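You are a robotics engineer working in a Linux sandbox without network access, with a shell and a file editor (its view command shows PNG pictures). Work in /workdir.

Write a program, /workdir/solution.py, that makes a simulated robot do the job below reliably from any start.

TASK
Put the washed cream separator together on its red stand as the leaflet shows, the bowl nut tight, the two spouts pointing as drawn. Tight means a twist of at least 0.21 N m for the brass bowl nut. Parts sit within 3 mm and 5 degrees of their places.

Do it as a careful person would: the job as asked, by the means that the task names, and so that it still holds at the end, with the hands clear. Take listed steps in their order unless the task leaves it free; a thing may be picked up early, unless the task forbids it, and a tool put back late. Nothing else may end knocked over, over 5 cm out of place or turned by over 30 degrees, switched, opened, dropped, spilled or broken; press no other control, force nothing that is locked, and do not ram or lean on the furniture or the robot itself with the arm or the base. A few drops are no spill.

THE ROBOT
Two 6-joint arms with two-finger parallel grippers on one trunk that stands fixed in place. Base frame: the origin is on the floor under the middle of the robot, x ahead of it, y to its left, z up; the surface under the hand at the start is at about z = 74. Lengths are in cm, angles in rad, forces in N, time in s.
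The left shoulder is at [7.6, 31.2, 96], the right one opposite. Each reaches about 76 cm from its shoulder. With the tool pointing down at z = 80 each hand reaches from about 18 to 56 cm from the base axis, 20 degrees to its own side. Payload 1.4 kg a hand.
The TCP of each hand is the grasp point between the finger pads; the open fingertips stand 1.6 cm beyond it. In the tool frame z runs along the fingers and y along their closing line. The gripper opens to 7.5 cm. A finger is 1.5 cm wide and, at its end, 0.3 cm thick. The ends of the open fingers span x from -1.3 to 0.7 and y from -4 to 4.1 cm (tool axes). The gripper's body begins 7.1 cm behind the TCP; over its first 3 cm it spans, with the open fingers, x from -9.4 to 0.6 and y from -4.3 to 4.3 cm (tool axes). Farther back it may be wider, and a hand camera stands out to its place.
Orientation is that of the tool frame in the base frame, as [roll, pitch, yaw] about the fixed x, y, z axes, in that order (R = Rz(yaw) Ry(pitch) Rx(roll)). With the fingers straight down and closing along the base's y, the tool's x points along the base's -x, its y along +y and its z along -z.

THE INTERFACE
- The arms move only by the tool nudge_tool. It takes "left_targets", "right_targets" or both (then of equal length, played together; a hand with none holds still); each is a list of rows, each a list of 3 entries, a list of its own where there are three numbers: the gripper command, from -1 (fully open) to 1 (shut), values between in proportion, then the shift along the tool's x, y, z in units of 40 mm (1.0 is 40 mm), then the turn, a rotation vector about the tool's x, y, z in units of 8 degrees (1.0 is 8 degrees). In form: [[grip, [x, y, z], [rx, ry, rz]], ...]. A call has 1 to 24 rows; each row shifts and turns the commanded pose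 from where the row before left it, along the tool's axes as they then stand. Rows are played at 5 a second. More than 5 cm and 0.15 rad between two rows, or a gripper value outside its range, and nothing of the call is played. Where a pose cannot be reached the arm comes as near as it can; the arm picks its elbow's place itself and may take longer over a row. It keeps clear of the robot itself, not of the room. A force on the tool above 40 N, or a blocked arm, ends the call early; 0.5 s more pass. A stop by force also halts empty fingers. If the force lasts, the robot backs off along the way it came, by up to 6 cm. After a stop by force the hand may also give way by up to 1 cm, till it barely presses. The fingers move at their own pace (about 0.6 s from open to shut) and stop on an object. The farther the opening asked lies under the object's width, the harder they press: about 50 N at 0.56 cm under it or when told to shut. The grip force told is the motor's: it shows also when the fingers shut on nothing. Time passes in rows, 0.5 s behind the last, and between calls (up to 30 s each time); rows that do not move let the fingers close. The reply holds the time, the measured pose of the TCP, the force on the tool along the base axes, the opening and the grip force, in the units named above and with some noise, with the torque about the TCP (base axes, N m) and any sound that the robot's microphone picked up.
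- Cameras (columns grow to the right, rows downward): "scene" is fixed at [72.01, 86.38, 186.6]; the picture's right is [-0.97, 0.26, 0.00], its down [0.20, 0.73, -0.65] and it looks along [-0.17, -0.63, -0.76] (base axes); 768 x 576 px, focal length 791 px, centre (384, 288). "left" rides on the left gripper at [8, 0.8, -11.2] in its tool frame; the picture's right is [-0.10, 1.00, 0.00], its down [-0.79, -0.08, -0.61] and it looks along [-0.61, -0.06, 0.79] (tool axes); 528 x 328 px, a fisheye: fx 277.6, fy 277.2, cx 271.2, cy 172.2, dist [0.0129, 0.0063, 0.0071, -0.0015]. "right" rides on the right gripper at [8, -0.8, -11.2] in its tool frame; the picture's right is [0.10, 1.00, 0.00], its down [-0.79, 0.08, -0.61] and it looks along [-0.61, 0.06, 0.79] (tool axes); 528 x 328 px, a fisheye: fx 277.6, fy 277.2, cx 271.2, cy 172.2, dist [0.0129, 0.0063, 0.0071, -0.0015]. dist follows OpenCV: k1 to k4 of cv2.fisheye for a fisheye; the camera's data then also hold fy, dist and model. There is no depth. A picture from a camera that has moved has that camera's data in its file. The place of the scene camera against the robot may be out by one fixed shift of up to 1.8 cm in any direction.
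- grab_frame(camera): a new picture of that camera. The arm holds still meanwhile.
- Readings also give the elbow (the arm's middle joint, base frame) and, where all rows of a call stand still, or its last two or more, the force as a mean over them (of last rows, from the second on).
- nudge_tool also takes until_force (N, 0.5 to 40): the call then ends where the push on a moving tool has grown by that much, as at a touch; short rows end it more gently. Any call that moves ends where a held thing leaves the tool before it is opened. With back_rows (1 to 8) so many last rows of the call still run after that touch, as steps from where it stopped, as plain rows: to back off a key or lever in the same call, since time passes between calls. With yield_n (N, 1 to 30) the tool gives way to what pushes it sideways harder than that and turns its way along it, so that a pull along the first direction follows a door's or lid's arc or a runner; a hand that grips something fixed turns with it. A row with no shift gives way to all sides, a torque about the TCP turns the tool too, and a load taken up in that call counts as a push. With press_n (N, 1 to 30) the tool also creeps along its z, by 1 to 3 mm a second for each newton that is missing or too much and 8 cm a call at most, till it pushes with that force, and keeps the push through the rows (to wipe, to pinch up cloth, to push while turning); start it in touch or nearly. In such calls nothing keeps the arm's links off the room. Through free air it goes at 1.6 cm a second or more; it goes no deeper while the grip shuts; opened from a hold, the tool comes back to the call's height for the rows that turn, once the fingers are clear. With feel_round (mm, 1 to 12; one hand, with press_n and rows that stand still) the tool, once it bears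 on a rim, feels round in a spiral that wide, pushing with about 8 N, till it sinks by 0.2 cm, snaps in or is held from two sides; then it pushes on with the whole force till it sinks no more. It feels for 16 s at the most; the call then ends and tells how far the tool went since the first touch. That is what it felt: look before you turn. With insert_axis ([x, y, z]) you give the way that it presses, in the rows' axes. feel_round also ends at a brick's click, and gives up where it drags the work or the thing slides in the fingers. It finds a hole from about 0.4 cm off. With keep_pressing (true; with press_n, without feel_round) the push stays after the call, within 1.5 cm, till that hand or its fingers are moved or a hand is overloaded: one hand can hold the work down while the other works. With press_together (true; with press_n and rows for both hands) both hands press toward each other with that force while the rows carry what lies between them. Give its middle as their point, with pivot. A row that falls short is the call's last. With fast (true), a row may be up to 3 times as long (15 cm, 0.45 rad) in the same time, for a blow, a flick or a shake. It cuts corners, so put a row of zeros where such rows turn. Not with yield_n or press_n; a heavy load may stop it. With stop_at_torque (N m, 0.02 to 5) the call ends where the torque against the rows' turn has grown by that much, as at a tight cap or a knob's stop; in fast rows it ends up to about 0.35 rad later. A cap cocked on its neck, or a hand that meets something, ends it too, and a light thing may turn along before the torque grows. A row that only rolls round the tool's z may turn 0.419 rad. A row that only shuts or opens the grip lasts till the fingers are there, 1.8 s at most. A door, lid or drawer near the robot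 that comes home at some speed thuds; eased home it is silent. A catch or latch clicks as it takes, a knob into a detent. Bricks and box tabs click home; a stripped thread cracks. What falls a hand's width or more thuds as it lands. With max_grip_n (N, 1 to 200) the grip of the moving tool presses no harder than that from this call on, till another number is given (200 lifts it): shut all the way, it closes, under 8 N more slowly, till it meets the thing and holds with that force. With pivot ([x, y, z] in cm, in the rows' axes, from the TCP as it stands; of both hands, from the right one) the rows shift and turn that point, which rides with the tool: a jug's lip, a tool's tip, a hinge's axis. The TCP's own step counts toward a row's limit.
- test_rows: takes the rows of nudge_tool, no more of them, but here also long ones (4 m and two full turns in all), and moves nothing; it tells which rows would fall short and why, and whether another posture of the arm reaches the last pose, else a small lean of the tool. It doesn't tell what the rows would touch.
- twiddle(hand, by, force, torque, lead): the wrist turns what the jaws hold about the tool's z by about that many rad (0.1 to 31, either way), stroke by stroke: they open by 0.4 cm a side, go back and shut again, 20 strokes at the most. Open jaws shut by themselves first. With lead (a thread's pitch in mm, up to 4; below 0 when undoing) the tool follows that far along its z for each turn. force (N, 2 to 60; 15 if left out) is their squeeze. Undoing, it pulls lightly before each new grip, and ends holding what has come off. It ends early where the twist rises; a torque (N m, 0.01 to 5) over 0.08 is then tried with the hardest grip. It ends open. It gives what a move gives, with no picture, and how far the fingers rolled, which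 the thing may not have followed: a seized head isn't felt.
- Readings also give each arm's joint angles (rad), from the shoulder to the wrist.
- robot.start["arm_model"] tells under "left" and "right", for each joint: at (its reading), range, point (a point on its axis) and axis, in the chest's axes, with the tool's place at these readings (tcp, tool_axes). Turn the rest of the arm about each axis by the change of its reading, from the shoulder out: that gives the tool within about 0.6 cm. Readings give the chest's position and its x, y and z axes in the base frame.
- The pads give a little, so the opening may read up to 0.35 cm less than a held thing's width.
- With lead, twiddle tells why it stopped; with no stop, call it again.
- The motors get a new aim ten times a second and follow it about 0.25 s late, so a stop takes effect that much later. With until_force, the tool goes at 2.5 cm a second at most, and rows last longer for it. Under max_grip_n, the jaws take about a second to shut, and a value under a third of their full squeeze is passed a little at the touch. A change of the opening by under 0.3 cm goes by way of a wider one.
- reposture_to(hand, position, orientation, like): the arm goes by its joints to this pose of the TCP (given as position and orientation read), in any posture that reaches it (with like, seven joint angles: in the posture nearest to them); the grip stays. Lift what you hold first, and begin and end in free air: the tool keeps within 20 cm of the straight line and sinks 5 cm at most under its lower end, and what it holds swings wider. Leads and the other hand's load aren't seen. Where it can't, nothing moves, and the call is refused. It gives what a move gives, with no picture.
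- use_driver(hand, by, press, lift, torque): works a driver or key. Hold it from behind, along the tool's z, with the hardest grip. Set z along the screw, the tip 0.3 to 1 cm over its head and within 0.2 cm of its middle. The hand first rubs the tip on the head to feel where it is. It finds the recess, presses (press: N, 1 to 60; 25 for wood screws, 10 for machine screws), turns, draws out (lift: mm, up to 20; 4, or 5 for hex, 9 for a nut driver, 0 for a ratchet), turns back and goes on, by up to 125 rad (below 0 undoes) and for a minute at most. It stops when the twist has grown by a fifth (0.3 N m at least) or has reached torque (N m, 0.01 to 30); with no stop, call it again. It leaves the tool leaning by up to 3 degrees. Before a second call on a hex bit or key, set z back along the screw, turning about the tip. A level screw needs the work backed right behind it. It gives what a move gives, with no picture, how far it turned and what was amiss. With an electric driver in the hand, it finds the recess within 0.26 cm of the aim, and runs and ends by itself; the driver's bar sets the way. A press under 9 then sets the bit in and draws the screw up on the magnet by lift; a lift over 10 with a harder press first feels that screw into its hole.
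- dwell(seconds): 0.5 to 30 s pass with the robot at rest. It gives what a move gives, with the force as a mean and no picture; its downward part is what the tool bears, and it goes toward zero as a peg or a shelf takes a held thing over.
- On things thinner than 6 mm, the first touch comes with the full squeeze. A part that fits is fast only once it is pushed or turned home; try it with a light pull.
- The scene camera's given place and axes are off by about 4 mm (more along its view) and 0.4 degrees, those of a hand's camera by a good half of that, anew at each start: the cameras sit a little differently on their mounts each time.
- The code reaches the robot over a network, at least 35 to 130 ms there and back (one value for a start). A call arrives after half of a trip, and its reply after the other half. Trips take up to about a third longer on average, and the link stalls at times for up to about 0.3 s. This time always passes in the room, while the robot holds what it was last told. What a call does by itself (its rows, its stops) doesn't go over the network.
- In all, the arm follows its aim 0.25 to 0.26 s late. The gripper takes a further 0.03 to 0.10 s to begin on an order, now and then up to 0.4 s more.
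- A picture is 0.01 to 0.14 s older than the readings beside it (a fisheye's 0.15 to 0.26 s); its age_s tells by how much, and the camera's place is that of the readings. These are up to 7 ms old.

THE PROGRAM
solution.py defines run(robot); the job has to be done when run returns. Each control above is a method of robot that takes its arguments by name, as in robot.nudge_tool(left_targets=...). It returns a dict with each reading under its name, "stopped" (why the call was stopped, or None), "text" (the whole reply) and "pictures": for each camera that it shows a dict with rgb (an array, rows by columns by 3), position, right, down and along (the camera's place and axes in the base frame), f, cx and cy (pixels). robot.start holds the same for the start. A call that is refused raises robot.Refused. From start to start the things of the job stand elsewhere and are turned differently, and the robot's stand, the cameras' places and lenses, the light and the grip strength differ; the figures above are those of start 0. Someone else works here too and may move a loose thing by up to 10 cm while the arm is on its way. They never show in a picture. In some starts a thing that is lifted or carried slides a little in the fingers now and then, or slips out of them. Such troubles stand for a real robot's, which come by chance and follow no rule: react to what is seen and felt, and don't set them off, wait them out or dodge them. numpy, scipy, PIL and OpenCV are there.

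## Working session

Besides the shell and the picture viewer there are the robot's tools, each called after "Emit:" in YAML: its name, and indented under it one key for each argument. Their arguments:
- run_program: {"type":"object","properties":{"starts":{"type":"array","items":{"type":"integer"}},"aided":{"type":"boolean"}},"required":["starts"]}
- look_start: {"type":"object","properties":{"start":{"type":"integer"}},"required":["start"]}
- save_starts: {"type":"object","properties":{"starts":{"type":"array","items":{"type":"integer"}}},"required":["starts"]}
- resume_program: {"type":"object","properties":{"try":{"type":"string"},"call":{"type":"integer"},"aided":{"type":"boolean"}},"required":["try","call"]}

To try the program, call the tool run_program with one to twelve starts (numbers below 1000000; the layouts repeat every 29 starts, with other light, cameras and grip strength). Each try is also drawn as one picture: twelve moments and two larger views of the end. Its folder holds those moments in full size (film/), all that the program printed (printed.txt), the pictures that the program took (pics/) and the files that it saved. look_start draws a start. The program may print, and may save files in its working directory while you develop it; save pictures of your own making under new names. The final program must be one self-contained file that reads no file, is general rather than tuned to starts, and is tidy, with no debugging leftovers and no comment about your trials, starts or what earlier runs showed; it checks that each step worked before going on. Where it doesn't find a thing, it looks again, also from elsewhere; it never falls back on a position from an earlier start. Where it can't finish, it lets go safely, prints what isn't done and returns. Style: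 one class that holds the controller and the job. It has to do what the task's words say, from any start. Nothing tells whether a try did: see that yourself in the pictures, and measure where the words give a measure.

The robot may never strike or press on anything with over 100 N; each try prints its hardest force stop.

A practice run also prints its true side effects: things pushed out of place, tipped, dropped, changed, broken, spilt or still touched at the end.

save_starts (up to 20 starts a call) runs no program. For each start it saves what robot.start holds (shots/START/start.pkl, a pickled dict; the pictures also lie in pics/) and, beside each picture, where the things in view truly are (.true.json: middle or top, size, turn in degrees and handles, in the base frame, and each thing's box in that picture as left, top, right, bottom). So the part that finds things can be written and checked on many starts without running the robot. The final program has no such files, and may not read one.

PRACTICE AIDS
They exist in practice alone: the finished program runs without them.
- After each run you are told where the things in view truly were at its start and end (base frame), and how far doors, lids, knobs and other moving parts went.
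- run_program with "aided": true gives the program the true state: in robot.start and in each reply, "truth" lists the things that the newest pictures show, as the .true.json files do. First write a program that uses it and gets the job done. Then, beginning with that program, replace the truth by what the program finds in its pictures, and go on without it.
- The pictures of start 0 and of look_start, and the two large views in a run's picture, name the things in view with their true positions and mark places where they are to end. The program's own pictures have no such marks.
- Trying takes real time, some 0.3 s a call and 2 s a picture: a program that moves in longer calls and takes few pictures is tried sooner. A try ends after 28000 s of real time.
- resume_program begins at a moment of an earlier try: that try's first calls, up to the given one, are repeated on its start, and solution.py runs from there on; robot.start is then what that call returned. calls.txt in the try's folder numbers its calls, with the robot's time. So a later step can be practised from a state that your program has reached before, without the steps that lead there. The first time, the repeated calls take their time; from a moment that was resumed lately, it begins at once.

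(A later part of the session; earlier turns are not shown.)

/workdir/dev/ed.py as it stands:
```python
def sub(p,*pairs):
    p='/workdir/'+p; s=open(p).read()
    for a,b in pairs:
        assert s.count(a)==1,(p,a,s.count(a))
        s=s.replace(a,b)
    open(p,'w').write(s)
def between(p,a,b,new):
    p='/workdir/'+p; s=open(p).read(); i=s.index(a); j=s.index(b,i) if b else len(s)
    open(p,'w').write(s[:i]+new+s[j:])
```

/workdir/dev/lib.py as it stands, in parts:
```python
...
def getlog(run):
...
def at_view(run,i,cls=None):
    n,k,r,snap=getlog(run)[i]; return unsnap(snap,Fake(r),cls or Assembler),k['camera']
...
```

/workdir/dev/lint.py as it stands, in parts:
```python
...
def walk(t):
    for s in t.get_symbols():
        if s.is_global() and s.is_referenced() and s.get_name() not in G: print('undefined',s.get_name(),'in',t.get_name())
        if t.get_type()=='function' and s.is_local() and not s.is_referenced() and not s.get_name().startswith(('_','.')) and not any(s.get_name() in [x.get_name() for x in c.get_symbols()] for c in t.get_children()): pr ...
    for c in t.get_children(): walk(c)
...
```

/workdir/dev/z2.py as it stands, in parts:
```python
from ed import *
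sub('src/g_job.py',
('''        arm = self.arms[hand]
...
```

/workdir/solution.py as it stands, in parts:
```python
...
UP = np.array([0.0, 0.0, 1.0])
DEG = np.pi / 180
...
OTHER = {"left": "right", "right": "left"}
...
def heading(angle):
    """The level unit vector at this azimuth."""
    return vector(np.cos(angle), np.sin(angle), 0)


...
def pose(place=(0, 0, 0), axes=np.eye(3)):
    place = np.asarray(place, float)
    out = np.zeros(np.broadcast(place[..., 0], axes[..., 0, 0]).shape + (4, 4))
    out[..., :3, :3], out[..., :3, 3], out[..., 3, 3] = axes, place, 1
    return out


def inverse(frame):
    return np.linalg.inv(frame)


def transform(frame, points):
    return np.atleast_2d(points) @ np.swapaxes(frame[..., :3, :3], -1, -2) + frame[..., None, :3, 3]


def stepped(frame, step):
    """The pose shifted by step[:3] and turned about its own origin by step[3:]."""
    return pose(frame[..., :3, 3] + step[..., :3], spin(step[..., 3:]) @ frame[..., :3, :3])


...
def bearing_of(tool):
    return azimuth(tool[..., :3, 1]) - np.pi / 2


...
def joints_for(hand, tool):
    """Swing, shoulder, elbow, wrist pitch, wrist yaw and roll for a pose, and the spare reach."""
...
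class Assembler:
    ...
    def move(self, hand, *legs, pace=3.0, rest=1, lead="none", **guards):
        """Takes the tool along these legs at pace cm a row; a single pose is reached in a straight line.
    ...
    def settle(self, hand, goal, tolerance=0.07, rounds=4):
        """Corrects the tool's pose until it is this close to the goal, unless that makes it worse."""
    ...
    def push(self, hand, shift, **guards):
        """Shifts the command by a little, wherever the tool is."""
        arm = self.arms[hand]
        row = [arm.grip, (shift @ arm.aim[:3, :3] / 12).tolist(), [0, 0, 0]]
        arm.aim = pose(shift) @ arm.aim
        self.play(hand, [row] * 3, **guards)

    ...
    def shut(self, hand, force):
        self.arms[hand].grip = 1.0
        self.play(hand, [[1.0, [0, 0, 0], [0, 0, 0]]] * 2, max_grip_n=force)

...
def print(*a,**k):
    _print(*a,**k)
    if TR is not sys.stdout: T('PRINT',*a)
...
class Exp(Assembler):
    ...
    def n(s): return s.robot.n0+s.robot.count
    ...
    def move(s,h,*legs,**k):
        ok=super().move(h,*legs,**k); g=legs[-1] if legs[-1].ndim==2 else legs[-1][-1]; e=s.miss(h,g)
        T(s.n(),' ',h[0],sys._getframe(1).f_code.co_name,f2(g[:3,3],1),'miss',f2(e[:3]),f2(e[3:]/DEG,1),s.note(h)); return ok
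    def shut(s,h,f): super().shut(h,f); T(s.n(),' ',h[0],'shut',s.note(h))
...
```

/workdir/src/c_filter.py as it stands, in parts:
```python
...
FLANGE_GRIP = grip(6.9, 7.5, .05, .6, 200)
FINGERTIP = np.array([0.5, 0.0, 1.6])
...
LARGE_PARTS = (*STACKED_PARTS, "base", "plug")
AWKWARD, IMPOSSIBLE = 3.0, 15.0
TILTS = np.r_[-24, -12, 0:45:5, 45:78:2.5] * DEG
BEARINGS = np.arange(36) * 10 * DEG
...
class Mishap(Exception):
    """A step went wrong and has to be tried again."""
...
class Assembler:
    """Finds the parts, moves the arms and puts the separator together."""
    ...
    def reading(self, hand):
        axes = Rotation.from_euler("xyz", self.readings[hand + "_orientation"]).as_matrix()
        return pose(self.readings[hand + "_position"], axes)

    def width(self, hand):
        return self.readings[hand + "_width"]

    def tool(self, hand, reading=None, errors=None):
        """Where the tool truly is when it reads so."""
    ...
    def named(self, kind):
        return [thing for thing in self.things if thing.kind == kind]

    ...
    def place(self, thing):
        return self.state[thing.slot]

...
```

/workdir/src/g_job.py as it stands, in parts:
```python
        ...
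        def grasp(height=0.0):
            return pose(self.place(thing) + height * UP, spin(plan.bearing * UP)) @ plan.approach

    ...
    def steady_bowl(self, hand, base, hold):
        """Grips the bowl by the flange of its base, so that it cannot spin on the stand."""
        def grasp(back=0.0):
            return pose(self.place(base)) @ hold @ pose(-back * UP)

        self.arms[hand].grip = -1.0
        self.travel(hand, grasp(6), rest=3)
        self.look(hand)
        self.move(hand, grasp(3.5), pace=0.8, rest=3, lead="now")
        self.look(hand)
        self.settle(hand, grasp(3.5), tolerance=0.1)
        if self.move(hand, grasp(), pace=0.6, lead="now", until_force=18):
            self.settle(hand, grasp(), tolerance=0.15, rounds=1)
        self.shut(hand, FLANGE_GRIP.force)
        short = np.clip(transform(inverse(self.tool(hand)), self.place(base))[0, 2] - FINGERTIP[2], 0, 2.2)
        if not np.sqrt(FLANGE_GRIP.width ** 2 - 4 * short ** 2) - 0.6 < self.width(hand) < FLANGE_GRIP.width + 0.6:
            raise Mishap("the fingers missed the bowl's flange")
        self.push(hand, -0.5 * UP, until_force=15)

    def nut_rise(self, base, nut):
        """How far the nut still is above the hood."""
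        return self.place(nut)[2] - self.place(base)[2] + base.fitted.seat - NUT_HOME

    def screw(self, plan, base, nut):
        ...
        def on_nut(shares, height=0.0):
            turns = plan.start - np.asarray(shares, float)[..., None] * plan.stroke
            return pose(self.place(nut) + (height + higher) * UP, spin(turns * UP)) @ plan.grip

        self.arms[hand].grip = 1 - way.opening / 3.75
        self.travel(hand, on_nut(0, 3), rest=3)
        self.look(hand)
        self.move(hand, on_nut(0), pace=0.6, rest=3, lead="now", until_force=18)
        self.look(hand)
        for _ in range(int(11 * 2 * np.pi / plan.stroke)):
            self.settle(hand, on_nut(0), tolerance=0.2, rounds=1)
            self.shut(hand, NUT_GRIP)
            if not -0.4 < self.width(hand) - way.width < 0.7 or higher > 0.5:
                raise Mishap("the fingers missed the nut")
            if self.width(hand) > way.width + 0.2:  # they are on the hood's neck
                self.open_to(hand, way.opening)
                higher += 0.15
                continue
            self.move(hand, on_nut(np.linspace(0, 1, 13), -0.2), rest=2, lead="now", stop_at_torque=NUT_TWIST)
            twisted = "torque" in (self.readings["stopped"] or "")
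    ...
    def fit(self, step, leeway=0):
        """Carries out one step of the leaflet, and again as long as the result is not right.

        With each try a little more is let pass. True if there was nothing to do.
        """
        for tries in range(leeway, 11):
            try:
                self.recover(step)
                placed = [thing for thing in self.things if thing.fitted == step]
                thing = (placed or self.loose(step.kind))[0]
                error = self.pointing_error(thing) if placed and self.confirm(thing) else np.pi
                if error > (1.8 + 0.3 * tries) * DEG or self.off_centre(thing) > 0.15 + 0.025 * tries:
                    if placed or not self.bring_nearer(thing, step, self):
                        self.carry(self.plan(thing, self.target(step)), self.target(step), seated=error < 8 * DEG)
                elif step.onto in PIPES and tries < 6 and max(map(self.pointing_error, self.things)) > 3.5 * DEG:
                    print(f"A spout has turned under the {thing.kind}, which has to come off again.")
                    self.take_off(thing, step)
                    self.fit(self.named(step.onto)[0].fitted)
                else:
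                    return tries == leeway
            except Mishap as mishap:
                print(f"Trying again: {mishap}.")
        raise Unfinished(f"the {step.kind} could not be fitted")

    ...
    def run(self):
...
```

```bash
cd /workdir; cat src/b_vision.py
```

```text
# ---------------------------------------------------------------- shapes

def turned(*profile):
    """A solid of revolution; its (radius, height) profile runs out along the foot, up and in again."""
    profile = np.array(profile, float)
    sides = np.roll(profile, -1, 0) - profile
    bends = np.abs(wrap(azimuth(sides) - azimuth(np.roll(sides, 1, 0))))
    rims = np.flatnonzero((bends > 35 * DEG) & (profile[:, 0] > 0.25))
    filled = np.zeros((int(20 * profile[:, 1].max()) + 320, int(20 * profile[:, 0].max()) + 160), np.uint8)
    cv2.fillPoly(filled, [np.int32(np.round(20 * profile + [0, 160]))], 1)
    gaps = (cv2.distanceTransform(1 - filled, cv2.DIST_L2, 0) - cv2.distanceTransform(filled, cv2.DIST_L2, 0)) / 20
    radius, height = profile.max(0)
    return Record(profile=profile, sides=sides, rims=rims, gaps=gaps, radius=radius, height=height,
                  slender=height > 4 * radius)


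def gap_to(shape, radii, heights):
    """How far points at these radii and heights are from a solid, up to 8 cm."""
    rows, columns = shape.gaps.shape
    return shape.gaps[np.clip(20 * heights + 160.5, 0, rows - 1).astype(int),
                      np.minimum(20 * radii + 0.5, columns - 1).astype(int)]


SHAPES = {
    "stand": turned((0, 0), (6.9, 0), (6.9, .68), (6.46, .6), (5.78, 6.2), (5.74, 6.55), (5.56, 6.82), (5.26, 6.95),
                    (4.5, 6.97), (4.51, 7.5), (3.99, 7.53), (4, 6.98), (1.4, 6.97), (1.4, 7.76), (.33, 7.76),
                    (.33, 8.5), (.24, 8.72), (0, 8.8)),
    "base": turned((0, 0), (3.5, 0), (3.5, .83), (2.8, .82), (2.8, 1.19), (.6, 1.2), (.6, 8.26), (.41, 8.81),
                   (.31, 8.81), (.31, 7), (0, 7)),
    "ring": turned((2.9, .02), (3.25, .02), (3.25, .46), (2.9, .46)),
    "holder": turned((0, 0), (2.7, 0), (1.44, 1.8), (.89, 1.8), (.88, 4.3), (.8, 4.6), (.63, 4.6), (.63, 1), (0, 1)),
    "silver disc": turned((0, 0), (2.7, 0), (1.46, 1.83), (.92, 1.83), (.92, .2), (0, .2)),
    "brass disc": turned((0, 0), (2.7, 0), (1.44, 1.8), (1.24, 1.8), (1.24, 2.8), (.94, 2.8), (.94, .2), (0, .2)),
    "hood": turned((0, 0), (3.2, 0), (3.2, 2.94), (1.69, 5.18), (1.69, 6), (.6, 6), (.6, 4), (0, 4)),
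    "nut": turned((.62, 0), (1.39, 0), (1.39, 1.3), (.62, 1.3)),
    "white spout": turned((4.7, 0), (5, 0), (5, 4.55), (5.8, 4.55), (5.8, 6.6), (5.5, 6.6), (5.5, 4.8), (4.2, 4.8),
                          (4.2, 5.45), (3.9, 5.5), (3.9, 4.5), (4.7, 4.5)),
    "yellow spout": turned((2.6, 0), (5.2, 0), (5.2, .62), (5.8, .62), (5.79, 4), (5.46, 4), (5.48, .9), (2.9, .92),
                           (2.9, 1.5), (2.6, 1.5)),
    "chamber": turned((0, 0), (5.2, 0), (5.2, .62), (5.8, .62), (5.8, 3.58), (5.46, 3.58), (5.46, 1.02), (3.1, 1.02),
                      (3.1, 1.68), (2.78, 1.58), (2.76, 1.02), (0, 1.02)),
    "float": turned((0, 0), (2.38, 0), (2.57, .17), (2.6, 1.79), (2.42, 2), (0, 2)),
    "tank": turned((0, 0), (5.2, 0), (5.2, .6), (5.7, .6), (7.35, 2.58), (7.52, 3), (8.54, 8.36), (8.25, 8.47),
                   (7.24, 3.07), (7.07, 2.69), (5.44, 1.05), (1.1, 1.05), (1.1, 2.85), (.72, 2.85), (.6, 2.6),
                   (.6, .9), (0, .9)),
    "plug": turned((0, 0), (.535, 0), (.535, 7.4), (1.085, 7.7), (1.085, 9.3), (.89, 9.5), (0, 9.5)),
}

# What some parts lie on when they are laid out: a peg of the drying board, its socket, or two rails.
PEG = turned((0, 0), (4.6, 0), (4.6, 1.3), (1.1, 1.3), (1.1, 4.3), (.7, 4.3), (.7, 5.2), (0, 5.2))
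RESTS = {"silver disc": PEG, "brass disc": PEG,
         "plug": turned((0, 0), (4.6, 0), (4.6, 1.3), (1.05, 1.3), (1.05, 4.1), (0, 4.1)),
         "ring": turned((0, 0), (4.5, 0), (4.5, 1.1), (0, 1.1))}

# A spout's pipe droops toward its mouth: points along its axis, and its radius.
PIPE = vector(np.linspace(6.4, 11.2, 12), 0, np.interp(range(12), (0, 5, 11), (0, -0.17, -0.6)))
PIPES = {"white spout": (PIPE + 5.65 * UP, 0.74), "yellow spout": (PIPE + 1.85 * UP, 0.74)}

# The ranges of redness, blueness and lightness against the table.
COLOURS = {
    "grey": ((.09, .19), (.07, .24), (-.8, 2)), "brass": ((.22, .52), (-1.6, -.35), (-1.2, 2)),
    "blue": ((-.8, -.12), (.35, 1), (-1.2, 1)), "orange": ((.6, 1.3), (-1, -.2), (-.8, 1)),
    "red": ((.45, 1.6), (0, .45), (-1.8, .3)), "black": ((0, .3), (-.02, .4), (-3, -.55)),
    "white": ((.08, .2), (0, .24), (-.15, 2)), "table": ((-.02, .02), (-.03, .03), (-.6, .4)),
}
LOOKS = {kind: Record(colour=colour, foot=foot) for kind, colour, foot in (
    ("stand", "red", 0), ("chamber", "blue", 0), ("yellow spout", "brass", 0), ("tank", "grey", 0),
    ("white spout", "grey", 0), ("float", "orange", 0), ("brass disc", "brass", 2.8), ("base", "grey", 0),
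    ("hood", "grey", 0), ("silver disc", "grey", 2.8), ("holder", "grey", 0), ("ring", "black", 1.4),
    ("plug", "black", 1.4), ("nut", "brass", 0))}

# One finger as (x, outward from its pad, z) in tool axes: the lines that its camera sees, and its bulk.
FINGER_LINES = (np.array([(-3.18, 0, -2.2), (-2.02, 0, -.3), (-.32, 0, 1.65)]),
                np.array([(.6, .31, .98), (.65, .49, -.3), (.7, .68, -1.5), (.75, 1.39, -3.3), (.8, 1.95, -4.8)]))
FINGER_FACES = ConvexHull([(.7, -.1, 1.75), (-.45, -.1, 1.75), (.7, .4, 1.75), (-2.2, -.1, -.2), (-6, -.1, -5),
                           (.9, -.1, -5), (.9, 2.2, -5), (-3, 2.2, -5)]).equations
PALM_FACES = ConvexHull([(x, y, z) for x in (-9.4, 1.2) for y in (-6.5, 6.5) for z in (-8, -4.6)]).equations
PLATFORM_FACES = ConvexHull(list(product(*PLATFORM.T))).equations


def behind_turned(shape, points, eye):
    """Whether the solid stands between each point and the eye, all in its own frame."""
    length = norm(eye - points)[:, None]
    way = (eye - points) / length
    rise = np.where(np.abs(shape.sides[:, 1]) < 1e-3, 1e-3, shape.sides[:, 1])
    slope = shape.sides[:, 0] / rise
    radius, growth = shape.profile[:, 0] + slope * (points[:, 2:] - shape.profile[:, 1]), slope * way[:, 2:]
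    a = (way[:, :2] ** 2).sum(1, keepdims=True) - growth ** 2 + 1e-12
    b = (points[:, :2] * way[:, :2]).sum(1, keepdims=True) - radius * growth
    square = b * b - a * ((points[:, :2] ** 2).sum(1, keepdims=True) - radius ** 2)
    t = (np.array([-1, 1])[:, None, None] * np.sqrt(np.maximum(square, 0)) - b) / a
    share = (points[:, 2:] + t * way[:, 2:] - shape.profile[:, 1]) / rise
    return ((square > 0) & (t > 0.06) & (t < length) & (share >= 0) & (share <= 1)).any((0, 2))


def behind_convex(faces, points, eye):
    start = points @ faces[:, :3].T + faces[:, 3]
    end = faces[:, :3] @ eye + faces[:, 3]
    crossing = start / np.where(np.abs(start - end) < 1e-9, 1e-9, start - end)
    enter = np.where(start > end, crossing, 0).max(1)
    leave = np.where(start > end, 1, crossing).min(1)
    return np.maximum(enter, 0) < np.minimum(leave, 1)


def behind_gripper(width, points, eye):
    """Whether palm or fingers hide points given in tool axes."""
    hidden = behind_convex(PALM_FACES, points, eye)
    for mirror in np.array([(1, 1, 1), (1, -1, 1)]):
        pad = np.array([0, width / 2, 0])
        hidden |= behind_convex(FINGER_FACES, points * mirror - pad, eye * mirror - pad)
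    return hidden


def divide(lengths, spacing, least):
    """Cuts lines of these lengths into pieces: for the middle of each piece, its line and its share of that line."""
    counts = np.maximum(least, (lengths / spacing).astype(int))
    lines = np.repeat(np.arange(len(counts)), counts)
    return lines, (np.arange(len(lines)) + 0.5 - (np.cumsum(counts) - counts)[lines]) / counts[lines]


def turned_outline(shape, eye, spacing):
    """Points along the rims and silhouette that the eye sees, with their directions, in the solid's frame."""
    rims, turns = divide(2 * np.pi * shape.profile[shape.rims, 0], spacing, 8)
    steep = np.flatnonzero((shape.sides[:, 1] >= 0.25) & (shape.profile[:, 0] > 0))
    (radii, heights), (widenings, rises) = shape.profile[steep].T, shape.sides[steep].T
    cosines = (radii + widenings / rises * (eye[2] - heights)) / (np.hypot(eye[0], eye[1]) + 1e-6)
    sides, shares = divide(np.repeat(np.hypot(widenings, rises), 2), spacing, np.repeat(np.abs(cosines) < 1, 2))
    grazing = np.abs(cosines[sides // 2]) < 1
    sides, shares, signs = sides[grazing] // 2, shares[grazing, None], 2 * (sides[grazing] % 2) - 1
    outs = heading(azimuth(eye) + np.r_[2 * np.pi * turns, signs * np.arccos(cosines[sides])])
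    slopes = shape.sides[steep[sides]]
    profile = np.vstack([shape.profile[shape.rims[rims]], shape.profile[steep[sides]] + shares * slopes])
    points = profile[:, :1] * outs + profile[:, 1:] * UP
    directions = unit(np.vstack([cross(UP, outs[:len(rims)]), slopes[:, :1] * outs[len(rims):] + slopes[:, 1:] * UP]))
    seen = ~behind_turned(shape, points + 0.02 * outs * (directions[:, 2:] != 0), eye)
    return points[seen], directions[seen]


def mark_outline(kind, eyes):
    """The mark that shows which way a thing faces: the stand's label or a spout's pipe, both along its x.

    For each eye, gives its outline with directions, points on it and points beside it, in the thing's frame.
    """
    if kind == "stand":
        def on_side(angles, heights):
            return (6.55 - 0.121 * heights)[:, None] * heading(angles * DEG) + heights[:, None] * UP
        ends, heights = np.repeat([-1.0, 1.0], 12), np.tile(np.linspace(3.3, 5, 12), 2)
        mark = [on_side(34.4 * ends, heights), np.tile(UP, (24, 1)), on_side(ends * np.tile([32, 30, 15], 8), heights),
                on_side(ends * np.tile([37, 39, 43], 8), heights)]
        return np.broadcast_to(np.array(mark)[:, None], (4, len(eyes), 24, 3))
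    axis, radius = PIPES[kind]
    axis, along = np.tile(axis, (2, 1)), np.tile(unit(np.gradient(axis, axis=0)), (2, 1))
    aside = radius * unit(cross(along, eyes[:, None] - axis)) * np.repeat([-1, 1], 12)[:, None]
    return np.array([axis + aside, along + 0 * aside, axis + 0.5 * aside, axis + 1.6 * aside])


def finger_outline(width):
    points, directions = [], []
    for line in FINGER_LINES:
        for start, end in zip(line, line[1:]):
            count = int(norm(end - start) / 0.15)
            shares = (np.arange(count)[:, None] + 0.5) / count
            for mirror in np.array([(1, 1, 1), (1, -1, 1)]):
                points.append((start + shares * (end - start) + [0, width / 2, 0]) * mirror)
                directions.append(np.tile(unit(end - start) * mirror, (count, 1)))
    return np.vstack(points), np.vstack(directions)


# ---------------------------------------------------------------- pictures

def picture_pose(picture):
    axes = np.array([picture["right"], picture["down"], picture["along"]]).T
    return pose(picture["position"], Rotation.from_matrix(axes).as_matrix())


def make_view(picture):
    """A picture with its lens, its tones evened out, and its edge strength in eight directions."""
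    tones = np.sqrt(picture["rgb"].astype(np.float32) + 4)
    tones *= 10 / np.median(tones)
    soft = cv2.GaussianBlur(tones, (0, 0), 1.0)
    dx, dy = cv2.Sobel(soft, cv2.CV_32F, 1, 0) / 8, cv2.Sobel(soft, cv2.CV_32F, 0, 1) / 8
    xx, xy, yy = dot(dx, dx), dot(dx, dy), dot(dy, dy)
    slopes = np.array([np.sqrt(np.abs(c * c * xx + 2 * c * s * xy + s * s * yy))
                       for c, s, _ in heading(np.arange(8) * np.pi / 8).tolist()])
    edges = np.uint8(255.5 - 51 / (np.maximum(slopes - np.roll(slopes, 4, 0), 0) + 0.2))
    return Record(rgb=picture["rgb"], tones=cv2.GaussianBlur(tones, (0, 0), 0.6), edges=edges,
                  size=np.array(tones.shape[1::-1]), focal=np.array([picture["f"], picture.get("fy", picture["f"])]),
                  centre=np.array([picture["cx"], picture["cy"]]) - 0.5, fisheye=picture.get("dist"),
                  given=picture_pose(picture), pose=picture_pose(picture), colours={}, fits={}, found={})


def seen(view, thing):
    """True if the view showed the thing, False if it was missing there, None if it was out of sight."""
    return view.found.get(thing.slot.start)


def project(view, points):
    x, y, z = view.pose[:3, :3].T @ (points - view.pose[:3, 3]).reshape(-1, 3).T
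    if view.fisheye is None:
        scale = 1 / np.maximum(z, 1e-3)
    else:
        off_axis = np.sqrt(x * x + y * y) + 1e-9
        angle = np.minimum(np.arctan2(off_axis, z), 1.5)
        scale = angle * np.polyval([*view.fisheye[::-1], 1], angle ** 2) / off_axis
    pixels = vector(x * scale * view.focal[0] + view.centre[0], y * scale * view.focal[1] + view.centre[1])
    return pixels.reshape(*points.shape[:-1], 2)


def in_picture(view, pixels, border=4):
    return ((pixels > border) & (pixels < view.size - 1 - border)).all(-1)


def sample(image, pixels):
    """The image between its pixels; pixels is a table of (column, row)."""
    return cv2.remap(image, pixels.astype(np.float32), None, cv2.INTER_LINEAR, borderMode=cv2.BORDER_REPLICATE)


def edge_strength(view, pixels, normals):
    direction = np.round(azimuth(normals) * 8 / np.pi).astype(int) % 8
    column, row = (np.clip(pixels[..., k] + 0.5, 0, view.size[k] - 1).astype(int) for k in (0, 1))
    return view.edges.take((direction * view.size[1] + row) * view.size[0] + column) / 255


def outline_in(view, points, directions):
    """Where an outline falls in the picture, its normals there, and how its pixels follow a shift."""
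    pixels, *shifted = project(view, points + 0.01 * np.eye(4, 3, -1)[:, None])
    flow = (vector(*shifted) - pixels[..., None]) / 0.01
    along = unit(np.einsum("nij,nj->ni", flow, directions))
    return pixels, along[:, ::-1] * [-1, 1], flow


def nearest_edges(view, pixels, normals, width):
    """How far along each normal the likeliest edge lies, and how clear it is (0 to 1)."""
    offsets = np.arange(-width - 1, width + 1.01, 0.5)
    line = pixels[:, None] + normals[:, None] * offsets[:, None]
    along = (normals[:, ::-1] * [-1, 1])[:, None]
    tones = sum(sample(view.tones, line + k * along) for k in (-1, 0, 1)) / 3
    slope = norm(tones[:, 2:] - tones[:, :-2])
    left, middle, right, offsets = slope[:, :-2], slope[:, 1:-1], slope[:, 2:], offsets[2:-2]
    merit = ((middle >= right) & (middle > left)) * middle / (middle + 0.4) * np.exp(-1.4 * (offsets / width) ** 2)
    best = np.arange(len(pixels)), merit.argmax(1)
    left, middle, right, found = left[best], middle[best], right[best], merit[best] > 0
    distance = offsets[best[1]] + 0.25 * (left - right) / np.minimum(left - 2 * middle + right, -1e-6)
    return distance * found, found * middle ** 2 / (middle ** 2 + 0.09)


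def body_flow(view, points, directions, origin):
    """An outline's pixels and normals, and how they follow a shift of the body and a turn about its origin."""
    pixels, normals, flow = outline_in(view, points, directions)
    flow = np.concatenate([flow, cross((points - origin)[:, None], flow)], -1)
    return pixels, normals, flow, np.einsum("ni,nij->nj", normals, flow)


def best_step(view, points, directions, origin, spread):
    """The step within the given covariance that lays an outline best onto the picture's edges."""
    thin = slice(None, None, max(1, len(points) // 100))
    pixels, normals, flow, slopes = body_flow(view, points[thin], directions[thin], origin)
    root = np.linalg.cholesky(spread)
    gains, axes = np.linalg.eigh(root.T @ slopes.T @ slopes @ root / len(slopes))
    counts = np.minimum(2.5 * np.sqrt(np.maximum(gains[2:], 0)), (2, 5, 14, 20)).astype(int)
    grid = np.stack(np.meshgrid(*[np.arange(-n, n + 1) * 3 / (n + 0.5) for n in counts]), -1).reshape(-1, 4)
    grid = grid[(grid ** 2).sum(1) < 10]
    steps = grid @ (root @ axes[:, 2:]).T
    moved = pixels + (steps @ flow.reshape(-1, 6).T).reshape(len(steps), -1, 2)
    return steps[np.argmax(60 * edge_strength(view, moved, normals).mean(1) - 0.5 * (grid ** 2).sum(1))]


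def fit_outline(view, trace, start, spread):
    """Fits a body's pose to the picture, from a guess and its covariance; None if too little shows.

    trace(pose) gives the body's visible outline. The score is the share of it that lies on edges.
    """
    points, directions = trace(start)
    if len(points) < 16:
        return None
    stiffness = np.linalg.inv(spread)
    step = best_step(view, points, directions, start[:3, 3], spread)
    for widths in ((4, 4, 3), (2.5, 2, 1.5)):
        traced = stepped(start, step)
        points, directions = trace(traced)
        if len(points) < 16:
            return None
        for width in widths:
            found = stepped(start, step)
            since = found @ inverse(traced)
            pixels, normals, _, slopes = body_flow(view, transform(since, points), directions @ since[:3, :3].T,
                                                   found[:3, 3])
            distance, clarity = nearest_edges(view, pixels, normals, width)
            weights = clarity / (1 + (distance / (0.3 * width)) ** 2) / (0.15 + len(points) / 400)
            covariance = np.linalg.inv(stiffness + slopes.T @ (slopes * weights[:, None]))
            step = step + covariance @ (slopes.T @ (weights * distance) - stiffness @ step)
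    score = np.mean(edge_strength(view, pixels, normals) * np.exp(-0.5 * (distance / 0.8) ** 2) * (clarity > 0))
    return Record(pose=stepped(start, step), step=step, covariance=covariance, score=score, points=len(points),
                  surprise=step @ stiffness @ step)


def tints(view):
    """Redness, blueness and lightness of each pixel against those of the green table."""
    logs = np.log(cv2.GaussianBlur(view.rgb.astype(np.float32), (0, 0), 0.8) + 6)
    values = np.stack([logs[..., 0] - logs[..., 1], logs[..., 2] - logs[..., 1], logs[..., 1]], -1)
    pixels = project(view, np.mgrid[25:70, -45:45, TABLE:TABLE + 1].reshape(3, -1).T)
    table = sample(values, pixels[None])[0][in_picture(view, pixels)]
    green = table[(table[:, 0] < -0.02) & (table[:, 1] < -0.05)]
    if len(green) < 50:
        return values - np.float32([-0.14, -0.22, np.median(values[..., 2])])
    alike = norm((green[:, None] - green[::10]) * [1, 1, 0.15]) < 0.05
    return values - np.median(green[alike[:, alike.sum(0).argmax()]], 0)


def colour_map(view, colour):
    """How well each pixel fits the colour, from 0 to 1."""
    if not view.colours:
        view.tints = tints(view)
    if colour not in view.colours:
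        low, high = np.float32(COLOURS[colour]).T
        beyond = np.maximum(np.maximum(low - view.tints, view.tints - high), 0) / np.float32([0.05, 0.05, 0.2])
        view.colours[colour] = np.uint8(255 * np.exp(-0.5 * dot(beyond, beyond)) + 0.5)
    return np.float32(view.colours[colour]) / 255


def surface_points(shape, count):
    """Points spread evenly over a solid."""
    areas = np.r_[0, np.cumsum(norm(shape.sides) * (shape.profile + shape.sides / 2)[:, 0])]
    marks = np.interp((np.arange(count) + 0.5) / count, areas / areas[-1], np.arange(len(areas)))
    radius, height = (shape.profile[marks.astype(int)] + (marks % 1)[:, None] * shape.sides[marks.astype(int)]).T
    return radius[:, None] * heading(2.4 * np.arange(count)) + height[:, None] * UP


def outer_points(kind):
    """Points over a part, its rims and its pipe."""
    shape = SHAPES[kind]
    rims = [radius * heading(np.arange(12) * np.pi / 6) + height * UP
            for radius, height in shape.profile[[1, shape.profile[:, 0].argmax()]]]
    return np.vstack([surface_points(shape, 30), *rims, *PIPES.get(kind, ())[:1]])


def colour_share(view, colours, places, points):
    return np.concatenate([sample(colours, project(view, part[:, None] + points)).mean(1)
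                           for part in np.array_split(places, len(places) // 9999 + 1)])


def likeness(view, colours, shape, places):
    """How much the picture looks like this solid standing at each of these neighbouring places."""
    eye = view.pose[:3, 3] - places.mean(0)
    inside, right, turns = 0.95 * surface_points(shape, 40), unit(cross(UP, eye)), np.arange(6)[:, None, None]
    beside = (inside + 0.7 * (np.cos(turns) * right + np.sin(turns) * cross(unit(eye), right))).reshape(-1, 3)
    beside = np.vstack([beside[~behind_turned(shape, 2 * beside - eye, eye)], (shape.radius + 1) * right])
    beside = beside[::max(1, len(beside) // 24)]
    points, directions = turned_outline(shape, eye, max(0.2, shape.radius / 5))
    normals = outline_in(view, points + places.mean(0), directions)[1]
    pixels = project(view, places[:, None] + points)
    edges = (edge_strength(view, pixels, normals) * in_picture(view, pixels)).mean(1)
    return edges + 0.4 * (colour_share(view, colours, places, inside) - colour_share(view, colours, places, beside))


def likely_places(view, kind, foot, is_free):
    """The free places within reach where the picture looks like a thing of this kind, the likeliest first."""
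    shape, colours = SHAPES[kind], colour_map(view, LOOKS[kind].colour)
    grid = np.mgrid[10:92:0.9, -100:85:0.9, :1].reshape(3, -1).T + (TABLE + foot) * UP
    grid = grid[(np.hypot(grid[:, 0] - 6, np.abs(grid[:, 1]) - 30) < 86) & is_free(grid)
                & in_picture(view, project(view, grid + shape.height / 2 * UP))
                & (norm(grid - view.pose[:3, 3]) < view.focal[0] / 3.9)]
    if not len(grid):
        return []
    inside = colour_share(view, colours, grid, 0.8 * surface_points(shape, 16))
    around = colour_share(view, colours, grid, (shape.radius + 1.5) * heading(np.arange(12) * np.pi / 6))
    grid = grid[(inside > 0.3) & (around < inside + 0.1) & (around < 0.8)]
    blocks, fine = (grid[:, :2] // 4.5) @ [100, 1], np.mgrid[-0.3:0.4:0.3, -0.3:0.4:0.3, :1].reshape(3, -1).T
    found = []
    for block in np.unique(blocks):
        places = (grid[blocks == block, None] + fine).reshape(-1, 3)
        merits = likeness(view, colours, shape, places)
        found.append(Record(merit=merits.max(), place=places[merits.argmax()]))
    return sorted(found, key=lambda find: -find.merit)
```

```bash
cd /workdir/dev; cat > e1.py <<'E'
from ed import *
between('src/g_job.py','''        if self.move(hand, grasp(), pace=0.6, lead="now", until_force=18):
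            self.settle(hand, grasp(), tolerance=0.15, rounds=1)''','''        self.push(hand, -0.5 * UP, until_force=15)''','''        if self.move(hand, grasp(), pace=0.6, lead="now", until_force=18):
            self.settle(hand, grasp(), tolerance=0.15, rounds=1)
            # Fingertips that end short of the bowl's middle get squeezed off, so the arm uses what reach it has left.
            short = transform(inverse(self.tool(hand)), self.place(base))[0, 2] - FINGERTIP[2]
            stretch = min(short, joints_for(hand, self.arms[hand].aim)[1] - 0.7)
            if stretch > 0.2:
                self.push(hand, stretch * heading(bearing_of(hold)))
        self.shut(hand, FLANGE_GRIP.force)
        if abs(self.width(hand) - FLANGE_GRIP.width) > 0.7:
            raise Mishap("the fingers missed the bowl's flange")
''')
sub('src/g_job.py',('''            self.settle(hand, on_nut(0), tolerance=0.2, rounds=1)
''','''            if self.width(OTHER[hand]) < FLANGE_GRIP.width - 1.2:
                raise Mishap("the bowl has slipped out of the steadying hand")
            self.settle(hand, on_nut(0), tolerance=0.2, rounds=1)
'''),
('''        for tries in range(leeway, 11):
''','''        for tries in range(leeway, 11 if self.readings["time_s"] < PATIENCE else 4):
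'''))
sub('src/c_filter.py',("AWKWARD, IMPOSSIBLE = 3.0, 15.0\n","AWKWARD, IMPOSSIBLE = 3.0, 15.0  # costs of a plan\nPATIENCE = 2200  # after so many seconds a step gets only a few tries\n"))
E
python e1.py
cat > fin.py <<'E'
import glob
s=''.join(open(f).read() for f in sorted(glob.glob('/workdir/src/[a-m]_*.py')))+'\n\ndef run(robot):\n    Assembler(robot).run()\n'
compile(s,'s','exec'); open('/workdir/solution.py','w').write(s); print(len(s.split('\n')),max(map(len,s.split('\n'))))
E
python fin.py; python -m pyflakes ../solution.py 2>&1 | head; cat > z7.py <<'E'
from lib import *
L=getlog('037_start18')
A=at_view('037_start18',7)[0]; hand='left'; base=A.named('base')[0]
for i in (8,9):
    for r in L[i][1]['left_targets']: A.arms[hand].aim=A.arms[hand].aim@stepped(np.eye(4),np.r_[np.array(r[1])*4,np.array(r[2])*8*DEG])
A.readings=L[9][2]
print(transform(inverse(A.tool(hand)),A.place(base))[0,2]-1.6,joints_for(hand,A.arms[hand].aim),joints_for(hand,A.reading(hand)))
b=bearing_of(A.tool(hand))
for s in (0,.5,1,1.5,1.8): print(s,transform(A.tool(hand,pose(s*heading(b))@A.reading(hand)),FINGERTIP)-A.place(base),joints_for(hand,pose(s*heading(b))@A.arms[hand].aim))
E
python z7.py
```

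```text
2118 120
python3.13: No module named pyflakes
1.8166113736556055 (array([-1.09,  1.47,  0.38, -0.09,  0.05, -0.03]), np.float64(0.9098810483231787)) (array([-1.09,  1.46,  0.39, -0.11,  0.06, -0.03]), np.float64(0.9941021748236096))
0 [[-0.95  1.6  -0.06]] (array([-1.09,  1.47,  0.38, -0.09,  0.05, -0.03]), np.float64(0.9098810483231787))
0.5 [[-0.77  1.29 -0.06]] (array([-1.09,  1.53,  0.25, -0.03,  0.05, -0.03]), np.float64(0.4120778313264353))
1 [[-0.73  1.26 -0.05]] (array([-1.09,  1.65,  0.  ,  0.1 ,  0.05, -0.03]), np.float64(-0.08576624496056695))
1.5 [[-0.71  1.27 -0.01]] (array([-1.09,  1.65,  0.  ,  0.1 ,  0.05, -0.03]), np.float64(-0.5836500492106396))
1.8 [[-0.69  1.27  0.01]] (array([-1.09,  1.65,  0.  ,  0.1 ,  0.05, -0.03]), np.float64(-0.8823989461225494))
```

```bash
cd /workdir/dev; python - <<'E'
from ed import *
sub('src/g_job.py',("self.arms[hand].aim)[1] - 0.7)\n            if stretch > 0.2:","self.arms[hand].aim)[1] - 0.42)\n            if stretch > 0.15:"))
E
python fin.py; rm -rf ../v/src_bak9; cp -r ../src ../v/src_bak9; cp ../solution.py ../v/final_a.py; cd ..; python - <<'E'
import ast,builtins
s=open('solution.py').read(); t=ast.parse(s)
names=[n.id for n in ast.walk(t) if isinstance(n,ast.Name) and isinstance(n.ctx,ast.Load)]+[n.attr for n in ast.walk(t) if isinstance(n,ast.Attribute)]
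defs=[n.name for n in ast.walk(t) if isinstance(n,(ast.FunctionDef,ast.ClassDef))]+[n.id for n in ast.walk(t) if isinstance(n,ast.Name) and isinstance(n.ctx,ast.Store)]+[a.asname or a.name for n in ast.walk(t) if isinstance(n,(ast.Import,ast.ImportFrom)) for a in n.names]+[n.arg for n in ast.walk(t) if isinstance(n,ast.arg)]
print('unused',set(defs)-set(names)); print('undefined',{n.id for n in ast.walk(t) if isinstance(n,ast.Name)}-set(defs)-set(dir(builtins)))
E
```

```text
2118 120
unused {'__init__', '_'}
undefined {'refusal', 'mishap', 'trouble'}
```

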